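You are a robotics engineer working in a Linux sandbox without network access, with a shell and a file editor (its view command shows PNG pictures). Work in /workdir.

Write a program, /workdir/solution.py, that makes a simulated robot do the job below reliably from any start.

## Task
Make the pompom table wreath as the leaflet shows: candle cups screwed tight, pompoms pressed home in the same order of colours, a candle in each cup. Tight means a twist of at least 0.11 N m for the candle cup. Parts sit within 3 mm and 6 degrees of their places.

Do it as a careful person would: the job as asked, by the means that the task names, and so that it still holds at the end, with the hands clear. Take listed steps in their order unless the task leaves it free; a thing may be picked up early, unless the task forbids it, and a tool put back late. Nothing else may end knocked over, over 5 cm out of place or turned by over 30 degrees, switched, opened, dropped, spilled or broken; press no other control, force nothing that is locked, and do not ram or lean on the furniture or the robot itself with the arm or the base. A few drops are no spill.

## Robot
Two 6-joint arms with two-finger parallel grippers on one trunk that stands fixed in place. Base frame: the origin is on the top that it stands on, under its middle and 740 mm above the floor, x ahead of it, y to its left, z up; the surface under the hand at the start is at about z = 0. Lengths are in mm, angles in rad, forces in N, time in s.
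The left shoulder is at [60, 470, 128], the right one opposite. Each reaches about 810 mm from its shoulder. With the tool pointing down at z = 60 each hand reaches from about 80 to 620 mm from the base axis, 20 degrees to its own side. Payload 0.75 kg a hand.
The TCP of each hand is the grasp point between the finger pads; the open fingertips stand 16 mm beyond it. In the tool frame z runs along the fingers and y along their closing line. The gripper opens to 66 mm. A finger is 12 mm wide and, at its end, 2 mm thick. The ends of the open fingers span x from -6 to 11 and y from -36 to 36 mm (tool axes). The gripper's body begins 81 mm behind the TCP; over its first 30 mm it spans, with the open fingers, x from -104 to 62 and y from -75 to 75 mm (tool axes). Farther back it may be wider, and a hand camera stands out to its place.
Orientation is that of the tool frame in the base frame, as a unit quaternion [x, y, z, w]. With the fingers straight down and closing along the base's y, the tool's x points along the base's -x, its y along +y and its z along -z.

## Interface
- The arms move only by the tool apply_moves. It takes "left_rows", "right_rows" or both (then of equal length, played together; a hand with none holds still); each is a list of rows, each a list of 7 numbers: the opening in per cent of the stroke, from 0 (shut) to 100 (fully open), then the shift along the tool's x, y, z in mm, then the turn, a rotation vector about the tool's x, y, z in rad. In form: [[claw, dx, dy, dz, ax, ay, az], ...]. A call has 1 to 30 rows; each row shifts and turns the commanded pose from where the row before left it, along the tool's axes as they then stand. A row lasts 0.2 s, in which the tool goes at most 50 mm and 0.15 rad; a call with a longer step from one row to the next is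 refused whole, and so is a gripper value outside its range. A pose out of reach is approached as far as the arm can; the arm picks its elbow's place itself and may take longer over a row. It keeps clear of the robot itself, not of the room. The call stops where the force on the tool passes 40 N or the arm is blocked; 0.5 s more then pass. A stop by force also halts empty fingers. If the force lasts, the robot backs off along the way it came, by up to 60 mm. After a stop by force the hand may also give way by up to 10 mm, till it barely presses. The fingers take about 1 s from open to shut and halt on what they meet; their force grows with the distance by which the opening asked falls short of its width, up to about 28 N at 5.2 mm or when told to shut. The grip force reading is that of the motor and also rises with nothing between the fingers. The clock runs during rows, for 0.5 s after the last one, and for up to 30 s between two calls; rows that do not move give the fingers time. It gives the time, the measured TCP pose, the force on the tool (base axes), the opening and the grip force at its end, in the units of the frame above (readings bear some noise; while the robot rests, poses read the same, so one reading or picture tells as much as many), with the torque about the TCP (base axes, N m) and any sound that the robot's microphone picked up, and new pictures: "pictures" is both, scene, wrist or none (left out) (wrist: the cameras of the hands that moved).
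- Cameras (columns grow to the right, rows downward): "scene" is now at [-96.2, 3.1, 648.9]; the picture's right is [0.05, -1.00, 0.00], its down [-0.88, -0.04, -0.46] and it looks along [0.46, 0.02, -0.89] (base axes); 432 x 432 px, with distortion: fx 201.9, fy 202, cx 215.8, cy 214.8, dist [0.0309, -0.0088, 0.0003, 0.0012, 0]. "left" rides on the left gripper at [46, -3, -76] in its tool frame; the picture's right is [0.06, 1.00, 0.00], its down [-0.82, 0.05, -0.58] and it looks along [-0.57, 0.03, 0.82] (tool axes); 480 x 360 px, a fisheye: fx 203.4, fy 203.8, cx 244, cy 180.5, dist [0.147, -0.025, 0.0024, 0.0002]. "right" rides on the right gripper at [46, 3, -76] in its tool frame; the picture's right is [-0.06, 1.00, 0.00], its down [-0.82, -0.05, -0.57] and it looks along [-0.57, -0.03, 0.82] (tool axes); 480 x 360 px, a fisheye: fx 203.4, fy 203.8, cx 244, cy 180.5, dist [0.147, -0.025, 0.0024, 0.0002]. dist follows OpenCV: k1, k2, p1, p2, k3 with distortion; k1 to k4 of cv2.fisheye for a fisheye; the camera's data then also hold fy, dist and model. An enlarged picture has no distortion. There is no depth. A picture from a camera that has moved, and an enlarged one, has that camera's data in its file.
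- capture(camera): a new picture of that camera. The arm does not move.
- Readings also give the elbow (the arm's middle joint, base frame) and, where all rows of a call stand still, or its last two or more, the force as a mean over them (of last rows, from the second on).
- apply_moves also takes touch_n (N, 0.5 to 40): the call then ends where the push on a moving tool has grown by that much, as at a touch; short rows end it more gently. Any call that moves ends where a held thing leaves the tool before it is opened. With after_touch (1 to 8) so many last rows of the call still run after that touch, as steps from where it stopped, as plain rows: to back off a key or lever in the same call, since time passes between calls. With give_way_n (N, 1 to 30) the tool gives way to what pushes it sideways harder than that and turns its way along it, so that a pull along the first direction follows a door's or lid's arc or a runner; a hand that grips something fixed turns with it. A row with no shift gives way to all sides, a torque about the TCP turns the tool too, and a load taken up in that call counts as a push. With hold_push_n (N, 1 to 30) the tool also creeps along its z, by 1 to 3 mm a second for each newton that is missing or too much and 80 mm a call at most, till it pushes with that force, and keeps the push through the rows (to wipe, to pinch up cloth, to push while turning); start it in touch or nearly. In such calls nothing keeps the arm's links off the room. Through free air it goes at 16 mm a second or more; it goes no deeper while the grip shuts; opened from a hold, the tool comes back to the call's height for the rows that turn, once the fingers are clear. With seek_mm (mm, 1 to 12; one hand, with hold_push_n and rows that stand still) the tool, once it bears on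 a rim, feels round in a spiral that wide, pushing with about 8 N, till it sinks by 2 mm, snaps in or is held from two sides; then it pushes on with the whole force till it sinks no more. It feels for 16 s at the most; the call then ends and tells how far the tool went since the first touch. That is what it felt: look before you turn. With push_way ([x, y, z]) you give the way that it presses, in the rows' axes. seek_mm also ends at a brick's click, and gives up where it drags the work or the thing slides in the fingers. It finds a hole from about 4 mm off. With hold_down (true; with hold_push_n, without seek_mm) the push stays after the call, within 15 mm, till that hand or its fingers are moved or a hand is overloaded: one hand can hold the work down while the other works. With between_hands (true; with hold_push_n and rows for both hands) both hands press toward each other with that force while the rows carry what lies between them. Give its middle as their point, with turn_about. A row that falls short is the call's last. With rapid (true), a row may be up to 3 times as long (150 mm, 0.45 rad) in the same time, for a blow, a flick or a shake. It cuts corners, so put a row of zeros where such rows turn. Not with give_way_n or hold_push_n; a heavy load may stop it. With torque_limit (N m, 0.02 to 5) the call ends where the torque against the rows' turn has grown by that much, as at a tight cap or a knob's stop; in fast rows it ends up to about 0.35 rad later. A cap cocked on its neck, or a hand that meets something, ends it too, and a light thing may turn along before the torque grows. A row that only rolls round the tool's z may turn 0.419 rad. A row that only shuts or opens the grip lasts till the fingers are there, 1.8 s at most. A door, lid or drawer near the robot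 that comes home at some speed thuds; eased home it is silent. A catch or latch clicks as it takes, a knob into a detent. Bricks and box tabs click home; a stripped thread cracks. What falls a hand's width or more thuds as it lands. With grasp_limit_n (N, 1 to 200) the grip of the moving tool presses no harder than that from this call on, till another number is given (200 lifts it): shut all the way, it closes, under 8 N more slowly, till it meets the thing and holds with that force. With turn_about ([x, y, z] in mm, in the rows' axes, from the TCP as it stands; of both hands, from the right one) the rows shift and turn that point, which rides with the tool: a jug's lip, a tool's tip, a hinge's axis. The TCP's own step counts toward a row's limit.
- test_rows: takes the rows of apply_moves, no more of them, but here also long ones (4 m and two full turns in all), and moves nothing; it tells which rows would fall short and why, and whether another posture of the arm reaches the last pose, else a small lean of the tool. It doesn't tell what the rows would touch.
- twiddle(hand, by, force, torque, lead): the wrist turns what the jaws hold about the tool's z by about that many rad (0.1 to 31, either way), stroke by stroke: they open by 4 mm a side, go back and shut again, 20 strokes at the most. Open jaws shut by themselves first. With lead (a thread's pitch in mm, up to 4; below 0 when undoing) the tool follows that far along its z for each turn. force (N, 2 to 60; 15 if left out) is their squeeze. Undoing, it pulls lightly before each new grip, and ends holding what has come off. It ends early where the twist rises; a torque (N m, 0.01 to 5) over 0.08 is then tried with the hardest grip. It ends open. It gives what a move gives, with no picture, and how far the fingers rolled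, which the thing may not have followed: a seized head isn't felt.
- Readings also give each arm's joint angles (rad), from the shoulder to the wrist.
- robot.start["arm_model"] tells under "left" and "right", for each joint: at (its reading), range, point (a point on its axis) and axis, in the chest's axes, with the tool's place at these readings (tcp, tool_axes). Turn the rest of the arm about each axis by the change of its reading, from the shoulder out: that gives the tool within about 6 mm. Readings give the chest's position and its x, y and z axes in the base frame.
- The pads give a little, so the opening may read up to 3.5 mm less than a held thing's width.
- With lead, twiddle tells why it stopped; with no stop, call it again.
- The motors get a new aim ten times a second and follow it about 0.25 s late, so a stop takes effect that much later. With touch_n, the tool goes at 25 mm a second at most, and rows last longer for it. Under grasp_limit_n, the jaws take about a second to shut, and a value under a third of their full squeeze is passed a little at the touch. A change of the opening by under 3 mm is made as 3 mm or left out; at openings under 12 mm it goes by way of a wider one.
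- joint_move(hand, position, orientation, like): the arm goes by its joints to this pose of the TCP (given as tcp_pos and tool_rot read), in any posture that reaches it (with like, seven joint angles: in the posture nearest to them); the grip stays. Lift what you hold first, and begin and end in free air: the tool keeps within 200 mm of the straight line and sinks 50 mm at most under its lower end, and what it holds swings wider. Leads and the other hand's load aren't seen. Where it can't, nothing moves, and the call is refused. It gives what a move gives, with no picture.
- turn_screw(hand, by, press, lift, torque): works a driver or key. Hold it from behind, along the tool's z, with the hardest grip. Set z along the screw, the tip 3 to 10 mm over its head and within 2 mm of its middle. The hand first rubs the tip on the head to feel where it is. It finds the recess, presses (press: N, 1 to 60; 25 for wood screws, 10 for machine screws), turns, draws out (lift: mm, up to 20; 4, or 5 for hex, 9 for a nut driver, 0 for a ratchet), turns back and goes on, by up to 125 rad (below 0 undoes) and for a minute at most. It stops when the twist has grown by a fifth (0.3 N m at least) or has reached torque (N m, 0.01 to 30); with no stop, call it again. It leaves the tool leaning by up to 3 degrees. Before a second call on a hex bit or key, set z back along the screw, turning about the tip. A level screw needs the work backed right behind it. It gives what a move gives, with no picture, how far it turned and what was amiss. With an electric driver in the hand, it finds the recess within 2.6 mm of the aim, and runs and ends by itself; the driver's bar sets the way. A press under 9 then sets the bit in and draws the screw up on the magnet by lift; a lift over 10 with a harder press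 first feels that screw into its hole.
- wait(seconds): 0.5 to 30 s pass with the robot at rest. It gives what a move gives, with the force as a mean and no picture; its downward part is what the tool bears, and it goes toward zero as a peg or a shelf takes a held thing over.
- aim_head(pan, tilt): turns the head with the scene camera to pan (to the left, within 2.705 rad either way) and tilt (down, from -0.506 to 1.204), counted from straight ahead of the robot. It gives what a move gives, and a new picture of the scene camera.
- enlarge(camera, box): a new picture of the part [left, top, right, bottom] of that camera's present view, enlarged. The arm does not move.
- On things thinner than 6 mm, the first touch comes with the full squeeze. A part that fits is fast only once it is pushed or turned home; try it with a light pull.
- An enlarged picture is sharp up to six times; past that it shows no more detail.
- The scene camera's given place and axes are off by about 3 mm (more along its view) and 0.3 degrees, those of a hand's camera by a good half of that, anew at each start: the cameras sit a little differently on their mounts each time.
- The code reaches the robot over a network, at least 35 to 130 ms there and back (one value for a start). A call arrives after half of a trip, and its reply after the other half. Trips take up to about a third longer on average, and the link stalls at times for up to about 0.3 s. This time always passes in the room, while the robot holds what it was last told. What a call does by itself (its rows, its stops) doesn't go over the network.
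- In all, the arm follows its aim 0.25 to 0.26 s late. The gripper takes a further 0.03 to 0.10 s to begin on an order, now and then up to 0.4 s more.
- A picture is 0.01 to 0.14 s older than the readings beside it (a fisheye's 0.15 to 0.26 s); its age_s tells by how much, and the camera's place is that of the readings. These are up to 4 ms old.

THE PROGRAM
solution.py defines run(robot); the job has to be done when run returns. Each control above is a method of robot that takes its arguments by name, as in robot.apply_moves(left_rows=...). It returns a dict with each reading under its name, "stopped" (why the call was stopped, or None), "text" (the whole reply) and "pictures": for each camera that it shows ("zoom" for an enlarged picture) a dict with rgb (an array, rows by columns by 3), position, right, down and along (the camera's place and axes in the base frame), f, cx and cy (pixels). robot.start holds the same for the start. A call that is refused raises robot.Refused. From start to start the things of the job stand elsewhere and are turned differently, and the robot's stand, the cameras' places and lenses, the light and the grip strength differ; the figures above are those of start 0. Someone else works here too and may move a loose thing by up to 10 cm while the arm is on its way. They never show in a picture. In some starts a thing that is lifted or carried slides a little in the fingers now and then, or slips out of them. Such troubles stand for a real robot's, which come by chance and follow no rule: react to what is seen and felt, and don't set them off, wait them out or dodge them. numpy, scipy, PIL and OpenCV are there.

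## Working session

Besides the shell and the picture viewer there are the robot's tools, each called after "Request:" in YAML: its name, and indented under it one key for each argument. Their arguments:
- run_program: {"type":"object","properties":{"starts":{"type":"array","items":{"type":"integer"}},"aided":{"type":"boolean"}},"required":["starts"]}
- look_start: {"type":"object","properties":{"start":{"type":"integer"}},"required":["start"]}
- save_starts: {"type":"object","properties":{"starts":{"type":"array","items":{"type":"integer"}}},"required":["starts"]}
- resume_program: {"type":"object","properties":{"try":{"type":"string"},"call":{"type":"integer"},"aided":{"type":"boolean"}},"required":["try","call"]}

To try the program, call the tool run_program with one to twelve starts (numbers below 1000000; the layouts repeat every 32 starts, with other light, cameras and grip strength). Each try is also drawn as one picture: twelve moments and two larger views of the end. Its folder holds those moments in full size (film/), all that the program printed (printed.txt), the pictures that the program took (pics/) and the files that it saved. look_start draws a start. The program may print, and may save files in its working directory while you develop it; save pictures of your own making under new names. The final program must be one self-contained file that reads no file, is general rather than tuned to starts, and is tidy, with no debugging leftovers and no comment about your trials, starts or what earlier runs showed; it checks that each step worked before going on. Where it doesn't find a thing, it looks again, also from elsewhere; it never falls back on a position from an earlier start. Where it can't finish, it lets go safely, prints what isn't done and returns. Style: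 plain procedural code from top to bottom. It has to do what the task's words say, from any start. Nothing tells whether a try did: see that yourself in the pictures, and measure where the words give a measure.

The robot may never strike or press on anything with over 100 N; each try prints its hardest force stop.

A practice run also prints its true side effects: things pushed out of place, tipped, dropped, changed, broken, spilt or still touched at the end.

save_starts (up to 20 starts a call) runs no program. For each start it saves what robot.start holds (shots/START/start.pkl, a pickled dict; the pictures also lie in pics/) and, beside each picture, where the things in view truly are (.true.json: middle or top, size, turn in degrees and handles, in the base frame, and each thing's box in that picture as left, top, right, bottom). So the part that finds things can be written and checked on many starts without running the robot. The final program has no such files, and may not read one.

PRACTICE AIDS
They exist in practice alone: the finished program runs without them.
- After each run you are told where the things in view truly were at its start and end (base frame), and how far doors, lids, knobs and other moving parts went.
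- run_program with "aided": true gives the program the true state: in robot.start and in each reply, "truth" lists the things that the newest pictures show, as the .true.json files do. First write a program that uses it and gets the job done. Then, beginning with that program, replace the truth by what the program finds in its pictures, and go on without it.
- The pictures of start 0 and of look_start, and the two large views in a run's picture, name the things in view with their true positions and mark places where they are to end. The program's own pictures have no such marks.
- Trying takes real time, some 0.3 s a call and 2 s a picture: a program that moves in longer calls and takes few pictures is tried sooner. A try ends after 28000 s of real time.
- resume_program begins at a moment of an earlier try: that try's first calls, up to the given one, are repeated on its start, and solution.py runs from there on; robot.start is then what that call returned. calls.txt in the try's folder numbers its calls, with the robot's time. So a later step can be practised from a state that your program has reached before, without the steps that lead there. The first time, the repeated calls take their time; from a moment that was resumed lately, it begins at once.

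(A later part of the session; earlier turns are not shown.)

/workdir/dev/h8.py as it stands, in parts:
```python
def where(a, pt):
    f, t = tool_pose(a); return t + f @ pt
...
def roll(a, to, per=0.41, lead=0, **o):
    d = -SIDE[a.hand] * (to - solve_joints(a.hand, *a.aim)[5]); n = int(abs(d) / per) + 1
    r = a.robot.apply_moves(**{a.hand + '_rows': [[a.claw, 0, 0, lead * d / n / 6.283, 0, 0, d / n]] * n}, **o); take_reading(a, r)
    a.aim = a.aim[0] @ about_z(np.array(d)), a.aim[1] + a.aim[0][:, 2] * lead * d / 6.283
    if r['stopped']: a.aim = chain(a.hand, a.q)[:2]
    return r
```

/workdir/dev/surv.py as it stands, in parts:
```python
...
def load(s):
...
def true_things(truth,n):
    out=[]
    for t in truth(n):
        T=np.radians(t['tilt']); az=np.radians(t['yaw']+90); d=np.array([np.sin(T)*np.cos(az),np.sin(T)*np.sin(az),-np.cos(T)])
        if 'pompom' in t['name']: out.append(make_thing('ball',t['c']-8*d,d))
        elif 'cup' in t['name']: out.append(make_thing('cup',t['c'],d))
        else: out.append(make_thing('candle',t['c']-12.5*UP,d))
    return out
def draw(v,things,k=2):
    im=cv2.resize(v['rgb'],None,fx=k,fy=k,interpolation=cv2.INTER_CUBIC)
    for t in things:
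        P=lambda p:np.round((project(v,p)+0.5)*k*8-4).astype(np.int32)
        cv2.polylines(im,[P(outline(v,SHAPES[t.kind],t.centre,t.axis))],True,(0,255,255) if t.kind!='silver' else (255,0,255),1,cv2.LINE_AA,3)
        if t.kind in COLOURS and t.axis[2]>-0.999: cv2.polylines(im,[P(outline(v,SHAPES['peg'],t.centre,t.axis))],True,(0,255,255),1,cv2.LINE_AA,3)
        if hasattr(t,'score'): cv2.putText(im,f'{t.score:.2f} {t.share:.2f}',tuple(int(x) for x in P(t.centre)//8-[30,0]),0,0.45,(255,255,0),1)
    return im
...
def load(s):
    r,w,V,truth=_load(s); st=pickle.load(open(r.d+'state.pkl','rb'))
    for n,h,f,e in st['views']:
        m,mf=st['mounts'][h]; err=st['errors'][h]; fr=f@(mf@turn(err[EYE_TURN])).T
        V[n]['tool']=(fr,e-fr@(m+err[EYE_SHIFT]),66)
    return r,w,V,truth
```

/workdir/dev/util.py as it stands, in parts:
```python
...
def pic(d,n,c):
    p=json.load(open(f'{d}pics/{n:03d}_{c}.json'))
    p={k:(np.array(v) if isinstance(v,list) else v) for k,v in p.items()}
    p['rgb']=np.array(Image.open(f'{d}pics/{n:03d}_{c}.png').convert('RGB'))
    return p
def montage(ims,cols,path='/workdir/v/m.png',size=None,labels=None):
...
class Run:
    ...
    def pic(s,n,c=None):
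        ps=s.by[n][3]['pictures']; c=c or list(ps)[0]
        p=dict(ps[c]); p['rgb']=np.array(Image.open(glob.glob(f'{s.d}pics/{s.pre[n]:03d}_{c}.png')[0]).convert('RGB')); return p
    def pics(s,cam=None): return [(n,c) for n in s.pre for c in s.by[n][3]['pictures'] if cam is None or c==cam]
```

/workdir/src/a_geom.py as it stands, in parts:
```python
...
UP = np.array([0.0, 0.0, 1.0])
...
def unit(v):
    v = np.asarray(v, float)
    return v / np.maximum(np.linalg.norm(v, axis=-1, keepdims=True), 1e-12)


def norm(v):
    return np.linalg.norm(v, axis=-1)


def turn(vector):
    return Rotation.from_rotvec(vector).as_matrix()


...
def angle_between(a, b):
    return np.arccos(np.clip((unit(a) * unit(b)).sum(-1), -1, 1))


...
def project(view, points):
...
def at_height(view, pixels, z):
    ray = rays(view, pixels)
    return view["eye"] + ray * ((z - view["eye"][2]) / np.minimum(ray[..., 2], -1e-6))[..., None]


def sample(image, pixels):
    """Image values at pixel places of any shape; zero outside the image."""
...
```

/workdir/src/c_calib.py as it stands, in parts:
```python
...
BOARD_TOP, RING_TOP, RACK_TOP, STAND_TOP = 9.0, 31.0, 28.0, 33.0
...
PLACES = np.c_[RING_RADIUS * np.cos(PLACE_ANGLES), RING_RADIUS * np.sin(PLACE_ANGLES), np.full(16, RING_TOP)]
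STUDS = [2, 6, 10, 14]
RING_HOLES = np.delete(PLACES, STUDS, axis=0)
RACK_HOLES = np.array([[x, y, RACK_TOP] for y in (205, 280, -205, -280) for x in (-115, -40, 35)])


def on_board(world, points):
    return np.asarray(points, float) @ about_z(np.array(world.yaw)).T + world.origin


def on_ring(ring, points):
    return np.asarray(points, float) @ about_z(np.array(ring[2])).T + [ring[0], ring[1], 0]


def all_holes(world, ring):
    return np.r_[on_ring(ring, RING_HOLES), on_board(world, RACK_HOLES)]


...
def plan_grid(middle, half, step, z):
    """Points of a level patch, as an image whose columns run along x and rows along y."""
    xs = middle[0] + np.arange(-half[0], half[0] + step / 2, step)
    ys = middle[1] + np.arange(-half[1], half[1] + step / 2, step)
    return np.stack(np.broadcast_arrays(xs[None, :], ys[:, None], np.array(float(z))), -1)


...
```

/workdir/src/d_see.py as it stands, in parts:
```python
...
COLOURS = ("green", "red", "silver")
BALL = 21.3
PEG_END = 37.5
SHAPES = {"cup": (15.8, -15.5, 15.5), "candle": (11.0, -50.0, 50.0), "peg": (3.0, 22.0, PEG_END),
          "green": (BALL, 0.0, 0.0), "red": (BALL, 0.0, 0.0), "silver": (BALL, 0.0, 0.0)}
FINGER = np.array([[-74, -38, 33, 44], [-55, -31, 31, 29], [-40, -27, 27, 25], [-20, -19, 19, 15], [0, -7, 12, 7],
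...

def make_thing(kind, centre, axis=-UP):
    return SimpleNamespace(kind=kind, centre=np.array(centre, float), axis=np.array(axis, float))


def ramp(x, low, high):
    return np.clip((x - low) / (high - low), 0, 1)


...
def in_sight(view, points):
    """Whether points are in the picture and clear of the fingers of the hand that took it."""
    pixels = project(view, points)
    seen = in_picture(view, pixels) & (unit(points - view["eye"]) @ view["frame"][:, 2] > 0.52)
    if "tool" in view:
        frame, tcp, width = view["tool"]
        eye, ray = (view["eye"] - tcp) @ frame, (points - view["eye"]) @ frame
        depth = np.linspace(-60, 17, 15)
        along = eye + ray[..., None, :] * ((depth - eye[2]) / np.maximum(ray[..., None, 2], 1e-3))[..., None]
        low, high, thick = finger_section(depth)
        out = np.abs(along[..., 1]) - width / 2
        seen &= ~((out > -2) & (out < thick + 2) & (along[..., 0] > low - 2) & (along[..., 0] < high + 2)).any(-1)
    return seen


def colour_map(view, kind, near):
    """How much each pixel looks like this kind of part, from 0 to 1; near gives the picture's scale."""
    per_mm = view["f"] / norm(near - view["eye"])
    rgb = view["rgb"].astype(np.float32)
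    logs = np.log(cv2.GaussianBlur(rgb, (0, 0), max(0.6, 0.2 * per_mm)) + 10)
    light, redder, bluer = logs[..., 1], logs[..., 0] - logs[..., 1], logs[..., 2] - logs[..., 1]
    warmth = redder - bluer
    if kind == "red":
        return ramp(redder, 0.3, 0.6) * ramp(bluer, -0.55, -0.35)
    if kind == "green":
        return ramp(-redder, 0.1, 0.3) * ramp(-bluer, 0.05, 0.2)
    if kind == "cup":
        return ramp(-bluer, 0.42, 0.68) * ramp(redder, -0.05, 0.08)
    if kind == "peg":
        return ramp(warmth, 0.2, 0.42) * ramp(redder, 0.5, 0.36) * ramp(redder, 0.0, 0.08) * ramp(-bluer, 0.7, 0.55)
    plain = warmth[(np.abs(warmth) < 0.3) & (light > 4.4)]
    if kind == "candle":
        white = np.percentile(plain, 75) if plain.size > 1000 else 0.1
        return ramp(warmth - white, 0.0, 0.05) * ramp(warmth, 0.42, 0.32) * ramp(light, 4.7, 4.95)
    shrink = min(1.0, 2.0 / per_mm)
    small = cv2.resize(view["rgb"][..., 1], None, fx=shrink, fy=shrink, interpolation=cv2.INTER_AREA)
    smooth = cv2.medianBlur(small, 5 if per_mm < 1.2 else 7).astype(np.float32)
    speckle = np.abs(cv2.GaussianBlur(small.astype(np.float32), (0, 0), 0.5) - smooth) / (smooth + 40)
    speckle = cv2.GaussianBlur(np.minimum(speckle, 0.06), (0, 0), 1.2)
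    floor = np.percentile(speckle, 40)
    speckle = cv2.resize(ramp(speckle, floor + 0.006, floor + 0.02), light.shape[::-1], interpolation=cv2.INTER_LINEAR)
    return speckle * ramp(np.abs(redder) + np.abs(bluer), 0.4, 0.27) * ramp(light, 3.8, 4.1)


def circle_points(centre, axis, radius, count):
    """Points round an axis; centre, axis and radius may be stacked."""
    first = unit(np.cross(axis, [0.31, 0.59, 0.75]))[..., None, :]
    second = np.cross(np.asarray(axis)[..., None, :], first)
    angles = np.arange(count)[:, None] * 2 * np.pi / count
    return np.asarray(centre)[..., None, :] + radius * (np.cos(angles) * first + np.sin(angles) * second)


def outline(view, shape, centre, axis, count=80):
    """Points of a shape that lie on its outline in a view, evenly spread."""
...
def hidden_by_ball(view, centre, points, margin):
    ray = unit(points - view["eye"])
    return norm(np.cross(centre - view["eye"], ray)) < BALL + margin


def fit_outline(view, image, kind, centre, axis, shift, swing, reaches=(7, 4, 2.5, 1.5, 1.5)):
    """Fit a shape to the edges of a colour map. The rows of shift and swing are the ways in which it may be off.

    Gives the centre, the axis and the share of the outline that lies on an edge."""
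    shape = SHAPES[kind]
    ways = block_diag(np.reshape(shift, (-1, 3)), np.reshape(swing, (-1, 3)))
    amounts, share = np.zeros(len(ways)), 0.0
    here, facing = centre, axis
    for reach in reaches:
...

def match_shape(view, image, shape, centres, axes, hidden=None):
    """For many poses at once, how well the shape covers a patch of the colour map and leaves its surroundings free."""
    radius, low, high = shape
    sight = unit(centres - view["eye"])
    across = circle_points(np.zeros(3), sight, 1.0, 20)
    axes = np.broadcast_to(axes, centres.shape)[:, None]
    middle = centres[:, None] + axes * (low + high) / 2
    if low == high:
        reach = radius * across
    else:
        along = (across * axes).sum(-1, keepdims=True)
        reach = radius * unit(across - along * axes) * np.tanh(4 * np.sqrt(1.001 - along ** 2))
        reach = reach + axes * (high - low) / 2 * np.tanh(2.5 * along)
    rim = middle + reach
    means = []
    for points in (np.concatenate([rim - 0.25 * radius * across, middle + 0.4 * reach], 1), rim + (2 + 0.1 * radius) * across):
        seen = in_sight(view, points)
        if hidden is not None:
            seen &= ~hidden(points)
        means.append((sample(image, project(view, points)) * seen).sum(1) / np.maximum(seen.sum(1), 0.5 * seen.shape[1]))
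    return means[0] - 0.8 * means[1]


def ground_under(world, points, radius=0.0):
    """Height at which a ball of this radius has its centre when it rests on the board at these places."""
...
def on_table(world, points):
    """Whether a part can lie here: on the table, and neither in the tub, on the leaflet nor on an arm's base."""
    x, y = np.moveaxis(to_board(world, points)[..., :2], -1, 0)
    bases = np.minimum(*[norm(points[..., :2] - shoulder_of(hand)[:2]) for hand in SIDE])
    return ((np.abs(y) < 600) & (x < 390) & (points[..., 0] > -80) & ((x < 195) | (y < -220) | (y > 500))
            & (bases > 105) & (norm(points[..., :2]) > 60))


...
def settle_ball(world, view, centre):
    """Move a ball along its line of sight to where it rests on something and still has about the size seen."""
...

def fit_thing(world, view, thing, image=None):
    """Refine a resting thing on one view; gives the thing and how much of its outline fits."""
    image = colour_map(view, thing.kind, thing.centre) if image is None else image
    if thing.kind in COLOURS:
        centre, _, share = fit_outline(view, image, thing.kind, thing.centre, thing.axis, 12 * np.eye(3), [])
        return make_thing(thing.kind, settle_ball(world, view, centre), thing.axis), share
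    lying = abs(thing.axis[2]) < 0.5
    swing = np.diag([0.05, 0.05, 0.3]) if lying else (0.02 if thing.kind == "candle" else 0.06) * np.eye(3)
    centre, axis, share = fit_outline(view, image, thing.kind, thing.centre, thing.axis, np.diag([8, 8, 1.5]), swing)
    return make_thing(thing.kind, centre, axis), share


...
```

View /workdir/v/m.png

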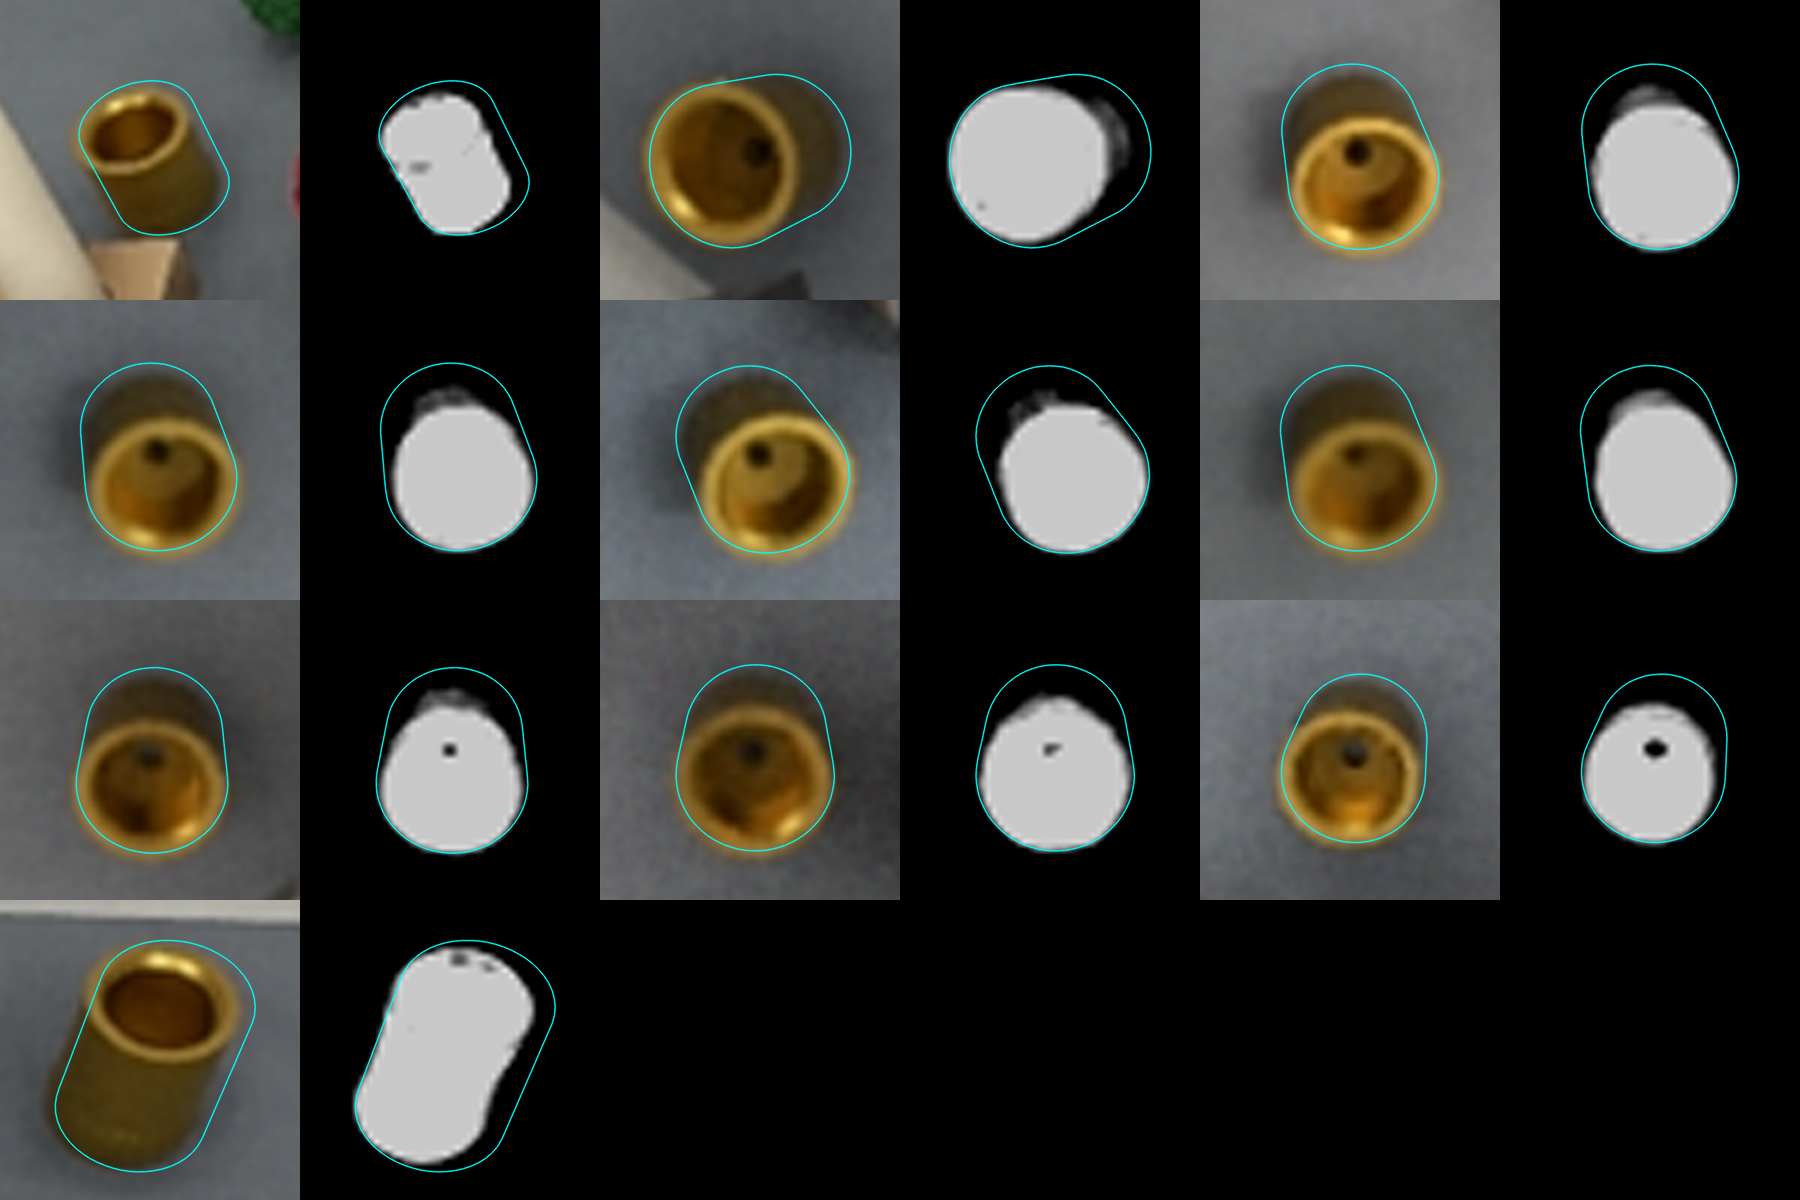

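```bash
cd /workdir && cat > t1.py <<'E'
exec(open('dev/surv.py').read())
ims=[]
for d,n,b in [('009_start0',59,(100,380,120,400)),('011_start1',36,(0,480,0,480)),('011_start1',29,(90,230,175,315)),('009_start0',53,(50,190,170,310)),('009_start32',59,(100,380,120,400))]:
    r=Run(d)
    if n not in r.pre: n=[k for k,c in r.pics() if c=='zoom' and k>=n-6][0]
    rgb=r.pic(n)['rgb'][b[0]:b[1],b[2]:b[3]]
    L=np.log(cv2.GaussianBlur(rgb.astype(np.float32),(0,0),0.8 if rgb.shape[0]<200 else 1.5)+10); l,a,bb=L[...,1],L[...,0]-L[...,1],L[...,2]-L[...,1]
    strict=ramp(-bb,0.42,0.68)*ramp(a,-0.05,0.08)
    ims+=[rgb,255*strict,255*np.maximum(strict,ramp(-bb,.12,.32)*ramp(l,4.9,4.6)),255*ramp(-bb-1.5*a,0.1,0.6),255*ramp(L[...,2],4.7,5.05)]
montage([np.clip(i,0,255).astype(np.uint8) for i in ims],5,size=(260,260))
E
python3 t1.py
```

```text
(no output)
```

View /workdir/v/m.png

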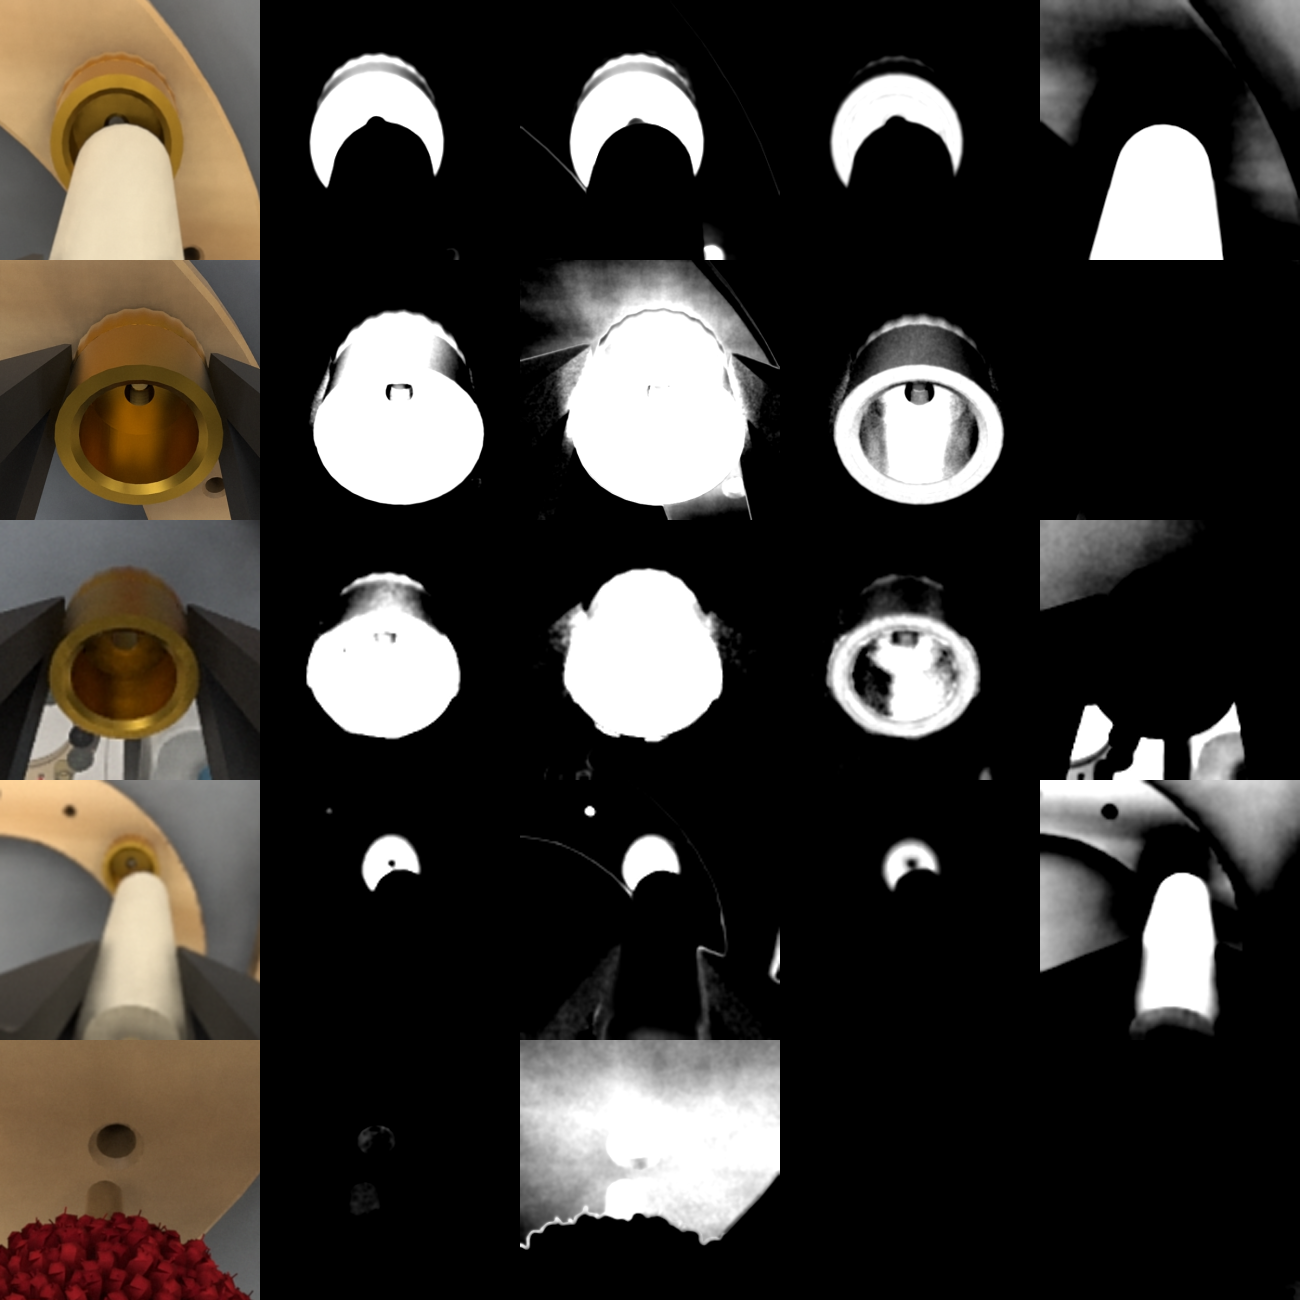

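```bash
cd /workdir && python3 - <<'E'
s=open('src/d_see.py').read()
def rep(a,b,c=1):
    global s
    assert s.count(a)>=1,a
    s=s.replace(a,b)
rep('''SHAPES = {"cup": (15.8, -15.5, 15.5), "candle": (11.0, -50.0, 50.0), "peg": (3.0, 22.0, PEG_END),
          "green": (BALL, 0.0, 0.0), "red": (BALL, 0.0, 0.0), "silver": (BALL, 0.0, 0.0)}''',
'''SHAPES = {"cup": (15.4, -15.5, 15.0), "rim": (15.3, -15.5, -15.0), "candle": (11.0, -53.5, 53.5),
          "peg": (3.0, 22.0, PEG_END), "green": (21.5, 0.0, 0.0), "red": (21.9, 0.0, 0.0), "silver": (21.5, 0.0, 0.0)}
CANDLE_SEAT = RING_TOP + 11''')
rep('''def make_thing(kind, centre, axis=-UP):
    return SimpleNamespace(kind=kind, centre=np.array(centre, float), axis=np.array(axis, float))
''','''def spread_directions(count):
    z, angles = np.linspace(-1, 1, count), 2.399963 * np.arange(count)
    return np.c_[np.sqrt(1 - z * z) * np.cos(angles), np.sqrt(1 - z * z) * np.sin(angles), z]


DIRECTIONS = spread_directions(2400)


def make_thing(kind, centre, axis=-UP, votes=0.0):
    """Votes are the evidence so far for the way that it points."""
    return SimpleNamespace(kind=kind, centre=np.array(centre, float), axis=np.array(axis, float), votes=votes)
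''')
rep('''    if "tool" in view:''','''    if "covered" in view:
        seen &= sample(view["covered"], pixels) == 0
    if "tool" in view:''')
a=s.index('def colour_map'); b=s.index('    shrink = min(')
s=s[:a]+'''def log_colours(view, near):
    per_mm = view["f"] / norm(near - view["eye"])
    return np.log(cv2.GaussianBlur(view["rgb"].astype(np.float32), (0, 0), max(0.6, 0.2 * per_mm)) + 10)


def colour_map(view, kind, near):
    """How much each pixel looks like this kind of part, from 0 to 1; near gives the picture's scale."""
    logs = log_colours(view, near)
    light, redder, bluer = logs[..., 1], logs[..., 0] - logs[..., 1], logs[..., 2] - logs[..., 1]
    warmth = redder - bluer
    if kind == "red":
        return ramp(redder, 0.3, 0.6) * ramp(bluer, -0.55, -0.35)
    if kind == "green":
        return ramp(-redder, 0.1, 0.3) * ramp(-bluer, 0.05, 0.2)
    if kind == "cup":
        return ramp(-bluer, 0.42, 0.68) * ramp(redder, -0.05, 0.08)
    if kind == "dull brass":
        return ramp(-bluer, 0.1, 0.3) * ramp(redder, -0.05, 0.08) * ramp(light, 4.9, 4.6)
    if kind == "rim":
        return ramp(-bluer - 1.5 * redder, 0.1, 0.5) * ramp(redder, -0.05, 0.08)
    if kind == "peg":
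        return ramp(warmth, 0.17, 0.42) * ramp(redder, 0.55, 0.4) * ramp(redder, 0.0, 0.08) * ramp(-bluer, 0.75, 0.6)
    if kind == "candle":
        plain = warmth[(np.abs(warmth) < 0.3) & (light > 4.4)]
        white = np.percentile(plain, 75) if plain.size > 1000 else 0.1
        return ramp(warmth - min(white, 0.18), 0.0, 0.05) * ramp(warmth, 0.42, 0.32) * ramp(light, 4.7, 4.95)
    per_mm = view["f"] / norm(near - view["eye"])
'''+s[b:]
a=s.index('def fit_outline'); b=s.index('def match_shape')
s=s[:a]+'''def edge_layers(view, kind, centre, axis):
    """The shapes of a kind of part, each with an image that steps down at its outline."""
    image = colour_map(view, kind, centre)
    if kind == "candle":
        return [(kind, 1.5 * log_colours(view, centre)[..., 2] + 0.3 * image)]
    if kind != "cup":
        return [(kind, image)]
    layers = [(kind, 0.4 * image + 0.6 * np.maximum(image, colour_map(view, "dull brass", centre)))]
    return layers + [("rim", colour_map(view, "rim", centre))] * bool(unit(centre - view["eye"]) @ axis > 0.5)


def find_edges(view, name, image, centre, axis, reach, floor):
    """Outline points of a shape with their normals, the gaps to the edges seen, their strengths and which are in view."""
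    points = outline(view, SHAPES[name], centre, axis)
    sight = unit(points - view["eye"])
    normals = unit(np.cross(np.roll(points, -1, 0) - np.roll(points, 1, 0), sight))
    normals *= np.sign((normals * (points - points.mean(0))).sum())
    offsets = np.arange(-reach - 1.5, reach + 1.51, 0.125)
    strips = points + np.cross(normals, sight) * np.array([-0.7, 0, 0.7])[:, None, None]
    total = np.cumsum(sample(image, project(view, strips[:, :, None] + normals[:, None] * offsets[:, None])).mean(0), 1)
    steps, offsets = (2 * total[:, 12:-12] - total[:, :-24] - total[:, 24:]) / 12, offsets[12:-12] + 0.0625
    best = (steps * np.exp(-0.25 * (offsets / reach) ** 2)).argmax(1)
    usable = in_sight(view, points + normals * np.maximum(offsets[best] + 1.5, 0)[:, None]) & (points[:, 2] > floor)
    if name == "peg":
        usable &= ~hidden_by_ball(view, centre, points, 2.0)
    return points, normals, offsets[best], ramp(steps[np.arange(len(best)), best], 0.15, 0.45) * usable, usable


def fit_outline(view, layers, centre, axis, shift, swing, floor=-99.0, reaches=(7, 4, 2.5, 1.5, 1.5)):
    """Fit a part's outline to the edges in a view. The rows of shift and swing are the ways in which it may be off.

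    Gives the centre, the axis and the share of the outline that lies on an edge."""
    ways = block_diag(np.reshape(shift, (-1, 3)), np.reshape(swing, (-1, 3)))
    amounts, share = np.zeros(len(ways)), 0.0
    here, facing = centre, axis
    for reach in reaches:
        edges = [find_edges(view, name, image, here, facing, reach, floor) for name, image in layers]
        points, normals, gaps, strength, usable = [np.concatenate(part) for part in zip(*edges)]
        slopes = np.c_[normals, np.cross(points - here, normals)] @ ways.T
        change = np.zeros(len(ways))
        for scale in (2 * reach, reach, reach * 0.7):
            weight = strength / (1 + ((gaps - slopes @ change) / scale) ** 2) ** 2
            change = np.linalg.solve(slopes.T * weight @ slopes + np.eye(len(ways)), slopes.T * weight @ gaps - amounts)
        amounts = amounts + change
        fewest = 12 if layers[0][0] == "peg" else 30
        share = (strength * (np.abs(gaps - slopes @ change) < 1.5)).sum() / max(usable.sum(), fewest)
        moved = amounts @ ways
        here, facing = centre + moved[:3], turn(moved[3:]) @ axis
    return here, facing, share


'''+s[b:]
rep("def match_shape(view, image, shape, centres, axes, hidden=None):","def match_shape(view, image, shape, centres, axes):")
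rep('''        if hidden is not None:
            seen &= ~hidden(points)
''','')
a=s.index('def fit_thing')
s=s[:a]+'''def flame_sign(view, centre, axis):
    """Evidence that a candle's foot is where the axis says."""
    ends = centre + np.array([[-64, -61, -58], [64, 61, 58]])[..., None] * axis
    flames = np.where(in_sight(view, ends), sample(colour_map(view, "peg", centre), project(view, ends)), 0.4).mean(1)
    return flames[0] - flames[1]


def peg_votes(view, centre, axes):
    """For each of these directions, the evidence that a ball's peg points that way."""
    logs, wood = log_colours(view, centre), colour_map(view, "peg", centre)
    sight = unit(centre - view["eye"])
    side = unit(np.cross(axes, sight))[:, None]
    ahead = np.cross(sight, side)
    stations = centre + np.array([25.0, 28.0, 31.0, 33.5, 36.0])[:, None] * axes[:, None]
    tips = centre + PEG_END * axes[:, None] + ahead * 2.5 * np.abs(axes @ sight)[:, None, None]
    inner = np.concatenate([stations + 1.5 * side, stations - 1.5 * side, tips - 1.3 * ahead], 1)
    outer = np.concatenate([stations + 4.8 * side, stations - 4.8 * side, tips + 1.8 * ahead], 1)
    inner_pixels = project(view, inner)
    contrast = norm(sample(logs, inner_pixels) - sample(logs, project(view, outer)))
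    evidence = sample(wood, inner_pixels) * ramp(contrast, 0.06, 0.3)
    behind = hidden_by_ball(view, centre, inner, 1.0) & ((inner - centre) @ sight > 0)
    evidence = (evidence - 0.4) * (in_sight(view, outer) & ~behind)
    return 2 * np.minimum(evidence[:, :5], evidence[:, 5:10]).sum(1) + 4 * evidence[:, 10]


def vote_on_axis(world, view, thing):
    """Add what a view tells about the way a resting thing points."""
    if thing.kind in COLOURS:
        thing.votes = 0.6 * thing.votes + peg_votes(view, thing.centre, DIRECTIONS)
        tips = thing.centre + PEG_END * DIRECTIONS
        odds = thing.votes - 0.7 * np.clip(ground_under(world, tips) - tips[:, 2], 0, 6) - ramp(DIRECTIONS[:, 2], 0.1, 0.7)
        if norm(all_holes(world, world.ring) + BALL * UP - thing.centre).min() < 5:
            odds[0] = thing.votes[0] + 3.5
        thing.axis = DIRECTIONS[odds.argmax()]
    else:
        sign = mouth_sign if thing.kind == "cup" else flame_sign
        thing.votes = thing.votes + sign(view, thing.centre, thing.axis)
        if thing.votes < -1.5 * abs(thing.axis[2]):
            thing.axis, thing.votes = -thing.axis, -thing.votes


def fit_thing(world, view, thing, loose=0.04):
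    """Refine a resting thing on one view; gives the thing and how much of its outline fits."""
    layers = edge_layers(view, thing.kind, thing.centre, thing.axis)
    if thing.kind in COLOURS:
        centre, _, share = fit_outline(view, layers, thing.centre, thing.axis, 12 * np.eye(3), [])
        return make_thing(thing.kind, settle_ball(world, view, centre), thing.axis, thing.votes), share
    standing_candle = thing.kind == "candle" and thing.axis[2] < -0.5
    swing = np.diag([loose, loose, 0.3]) / (8 if standing_candle else 1)
    floor = thing.centre[2] - 27 if standing_candle else -99
    shift = np.diag([8, 8, 0.3 if standing_candle else 20 * loose])
    centre, axis, share = fit_outline(view, layers, thing.centre, thing.axis, shift, swing, floor)
    return make_thing(thing.kind, centre, axis, thing.votes), share


def resting_poses(world, kind, places):
    """The centres and axes with which a part may rest at these places."""
    radius, _, half = SHAPES[kind]
    flat = places * [1, 1, 0]
    if kind in COLOURS:
        return [(flat + ground_under(world, places, BALL)[:, None] * UP, -UP)]
    ground = ground_under(world, places)[:, None]
    foot = ground if kind == "cup" else np.where(ground == RING_TOP, CANDLE_SEAT, np.minimum(ground, BOARD_TOP))
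    turns = np.arange(0, np.pi, np.pi / (8 if kind == "cup" else 16))
    return [(flat + (foot + half) * UP, -UP)] + [(flat + (ground + radius) * UP, np.array([np.cos(a), np.sin(a), 0]))
                                                 for a in turns]


def find_kind(world, view, kind, places):
    image = colour_map(view, kind, places.mean(0))
    smeared = cv2.blur(image, (15, 15) if kind != "candle" else (7, 7))
    guesses, found = [], []
    for centres, axis in resting_poses(world, kind, places):
        centres = centres[sample(smeared, project(view, centres)) > (0.6 if kind in ("candle", "silver") else 0.25)]
        centres = centres[on_table(world, centres + axis * SHAPES[kind][1]) & on_table(world, centres - axis * SHAPES[kind][1])]
        if len(centres):
            scores = match_shape(view, image, SHAPES[kind], centres, axis)
            if axis[2] < 0 and kind == "candle":
                seats = np.r_[on_board(world, STAND_HOLES), on_ring(world.ring, PLACES[STUDS])]
                scores += 0.3 * (norm(centres[:, None, :2] - seats[:, :2]).min(1) < 5) * (scores > 0.3)
            guesses += [(score, centre, axis) for score, centre in zip(scores, centres) if score > 0.5]
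    guesses.sort(key=lambda guess: -guess[0] + 0.1 * guess[2][2])
    while guesses:
        score, centre, axis = guesses[0]
        thing, share = fit_thing(world, view, make_thing(kind, centre, axis))
        if share > 0.35 and (kind != "candle" or thing.axis[2] < -0.5 or abs(flame_sign(view, thing.centre, thing.axis)) > 0.3):
            thing.score, thing.share = score, share
            found.append(thing)
        ray = unit(centre - view["eye"])
        others = np.array([guess[1] for guess in guesses]) - centre
        if kind == "candle":
            along = unit(axis - ray * (axis @ ray))
            others = others - along * np.clip(others @ along, -50, 50)[:, None]
        guesses = [guess for guess, gap in zip(guesses, norm(np.cross(others, ray))) if gap > 22]
    return found


def find_things(world, view, middle, half):
    """The parts that a view shows within a patch of the table."""
    places = plan_grid(middle, half, 4.0, 30).reshape(-1, 3)
    found = find_kind(world, view, "candle", places)
    view = dict(view, covered=np.zeros(view["rgb"].shape[:2], np.uint8))
    for candle in found:
        edge = project(view, outline(view, (12.5, -62, 25), candle.centre, candle.axis))
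        cv2.fillConvexPoly(view["covered"], np.round(edge).astype(np.int32), 1)
    return found + [thing for kind in ("cup",) + COLOURS for thing in find_kind(world, view, kind, places)]


'''
open('src/d_see.py','w').write(s)
s=open('src/c_calib.py').read()
rep('''for x in (-115, -40, 35)])
''','''for x in (-115, -40, 35)])
STAND_HOLES = np.array([[x, y, STAND_TOP] for y in (365, -365) for x in (-90, 10)])
''')
open('src/c_calib.py','w').write(s)
E
cat > t1.py <<'E'
exec(open('dev/surv.py').read())
import time
from collections import defaultdict
st=defaultdict(list); bad=[]
for s in S:
    r,w,V,truth=load(s)
    for n,v in V.items():
        if n<22: continue
        mid=at_height(v,np.array([216.,216]) if n<26 else np.array([240.,110]),30); half=(260,260) if n<26 else (150,150)
        th=find_things(w,v,mid,half); T=true_things(truth,n); W='wrist' if n>25 else 'scene'
        for t in th:
            vote_on_axis(w,v,t)
            k='ball' if t.kind in COLOURS else t.kind
            c=[x for x in T if x.kind==k]; x=min(c,key=lambda x:norm(x.centre-t.centre)) if c else None
            if t.kind=='silver': st[W,'silver'].append((t.score,t.share,0)); 
            elif x is None or norm(x.centre-t.centre)>16: bad.append((s,n,'false',t,v))
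            else:
                ang=np.degrees(angle_between(x.axis,t.axis)); dt=np.degrees(abs(np.arccos(-x.axis[2])-np.arccos(np.clip(-t.axis[2],-1,1))))
                st[W,k].append((norm(x.centre-t.centre),t.share,dt))
                if dt>25 and not (k=='ball' and W=='scene'): bad.append((s,n,f'ang {np.degrees(np.arccos(-x.axis[2])):.0f} {np.degrees(np.arccos(-t.axis[2])):.0f}',t,v))
            if t.kind=='silver' and (t.score<0.6 or t.share<0.5): bad.append((s,n,'weak',t,v))
        for x in T:
            if (np.abs(x.centre[:2]-mid[:2])<np.array(half)-10).all() and in_sight(v,circle_points(x.centre,UP,15,8)).all() and not any(norm(t.centre-x.centre)<16 for t in th):
                bad.append((s,n,'missed',make_thing('green' if x.kind=='ball' else x.kind,x.centre,x.axis),v))
for k,a in st.items(): print(k,len(a),np.percentile(a,[10,50,90],axis=0).T.round(2).tolist())
ims=[]
for s,n,why,t,v in bad:
    im=cv2.copyMakeBorder(draw(v,[t],3),99,99,99,99,0); u=np.clip(project(v,t.centre),0,np.array(v['rgb'].shape[1::-1])-1).astype(int)*3; ims.append(im[u[1]:u[1]+198,u[0]:u[0]+198])
print(len(bad)); montage(ims[:54],9,labels=[f'{s} {n} {why}' for s,n,why,_,_ in bad])
E
python3 t1.py
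```

```text
('scene', 'ball') 138 [[0.7, 1.2, 6.78], [0.85, 1.0, 1.0], [0.0, 0.12, 12.84]]
('scene', 'silver') 80 [[0.59, 0.81, 0.95], [0.47, 0.8, 0.97], [0.0, 0.0, 0.0]]
('scene', 'candle') 77 [[5.14, 6.09, 6.64], [0.68, 0.81, 0.88], [0.01, 0.04, 0.09]]
('scene', 'cup') 45 [[1.92, 2.59, 3.95], [0.68, 0.77, 0.82], [2.26, 6.44, 8.54]]
('wrist', 'candle') 67 [[3.11, 4.57, 6.8], [0.47, 0.72, 0.89], [0.01, 0.04, 0.08]]
('wrist', 'cup') 47 [[1.17, 1.56, 2.01], [0.68, 0.79, 0.84], [4.06, 5.8, 7.2]]
('wrist', 'ball') 106 [[0.42, 1.19, 8.94], [0.83, 1.0, 1.0], [0.0, 3.92, 40.48]]
('wrist', 'silver') 59 [[0.6, 0.8, 0.94], [0.73, 0.84, 0.95], [0.0, 0.0, 0.0]]
73
```

View /workdir/v/m.png

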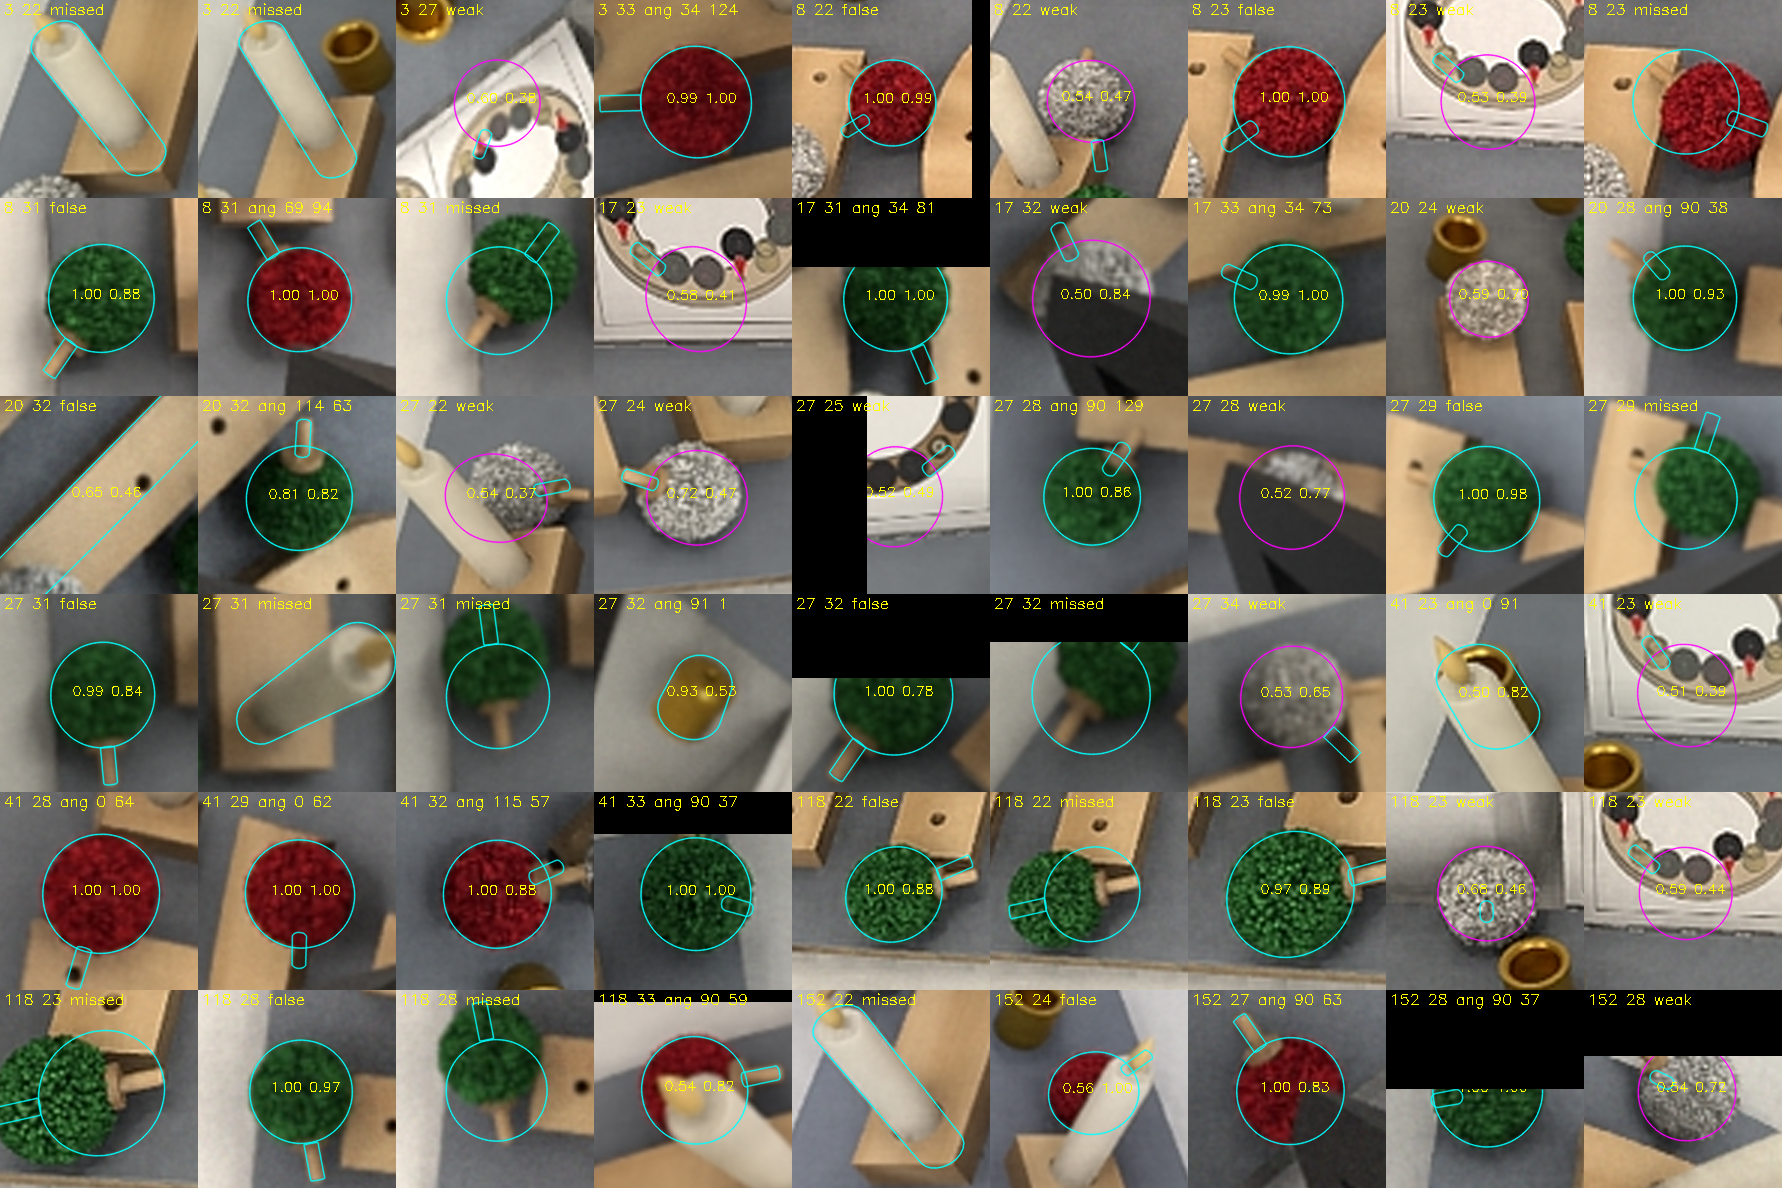

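```bash
cd /workdir && python3 - <<'E'
import sys; sys.path.insert(0,'dev')
from util import *
r=Run('012_start0')
for n in (33,34): 
    p=r.pic(n); print({k:v for k,v in p.items() if k!='rgb'}, p['rgb'].shape, r.by[n][2].get('box'))
print([k for k in r.by[34][3]])
import re
seen=set()
for d in ('009_start0','010_start0','011_start1','011_start2','012_start0','012_start1'):
    for e in Run(d).log:
        rep=e[3]
        for l in str(rep.get('text','')).split('\n'):
            if l.startswith(('left','right','chest','head','clock')): continue
            k=re.sub(r'[-\d.]+','#',l)[:150]
            if k not in seen: seen.add(k); print(e[1],'|',l[:200],'|',rep.get('stopped'))
E
```

```text
{'position': array([353.9, -95. , 131.4]), 'right': array([0.0168, 0.9995, 0.0268]), 'down': array([ 0.4712, -0.0315,  0.8815]), 'along': array([ 0.8819, -0.0021, -0.4714]), 'f': 203.4, 'cx': 244.0, 'cy': 180.5, 'fy': 203.8, 'dist': array([ 0.147 , -0.025 ,  0.0024,  0.0002]), 'model': 'fisheye', 'age_s': 0.197} (360, 480, 3) None
{'position': array([353.9, -95. , 131.3]), 'right': array([0.0168, 0.9995, 0.0267]), 'down': array([ 0.4712, -0.0314,  0.8815]), 'along': array([ 0.8819, -0.0022, -0.4715]), 'f': 733.8, 'cx': 248.3, 'cy': 566.3, 'age_s': 0.188} (480, 480, 3) [182, 52, 302, 142]
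['stopped', 'text', '3.61 times; it has an f, cx and cy of its own', 'truth', 'pictures']
capture | taken | None
enlarge | 5.28 times; it has an f, cx and cy of its own | None
twiddle | fingers rolled: 12.008 | None
twiddle | strokes: 5 | None
twiddle | stopped: the twist at the wrist rose to the torque asked for | the twist at the wrist rose to the torque asked for
twiddle | stopped: the force on the tool changed by as much as was asked; the commanded pose is now the measured one | the force on the tool changed by as much as was asked; the commanded pose is now the measured one
apply_moves | stopped in row 7 (left hand): the held thing left the tool; the commanded pose is now the measured one | stopped in row 7 (left hand): the held thing left the tool; the commanded pose is now the measured one
apply_moves | stopped in row 17 (left hand): the torque grew by the amount asked; the commanded pose is now the measured one | stopped in row 17 (left hand): the torque grew by the amount asked; the commanded pose is now the measured one
apply_moves | stopped in row 15 (right hand): the torque grew by the amount asked; the commanded pose is now the measured one | stopped in row 15 (right hand): the torque grew by the amount asked; the commanded pose is now the measured one
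apply_moves | heard: snap | None
```

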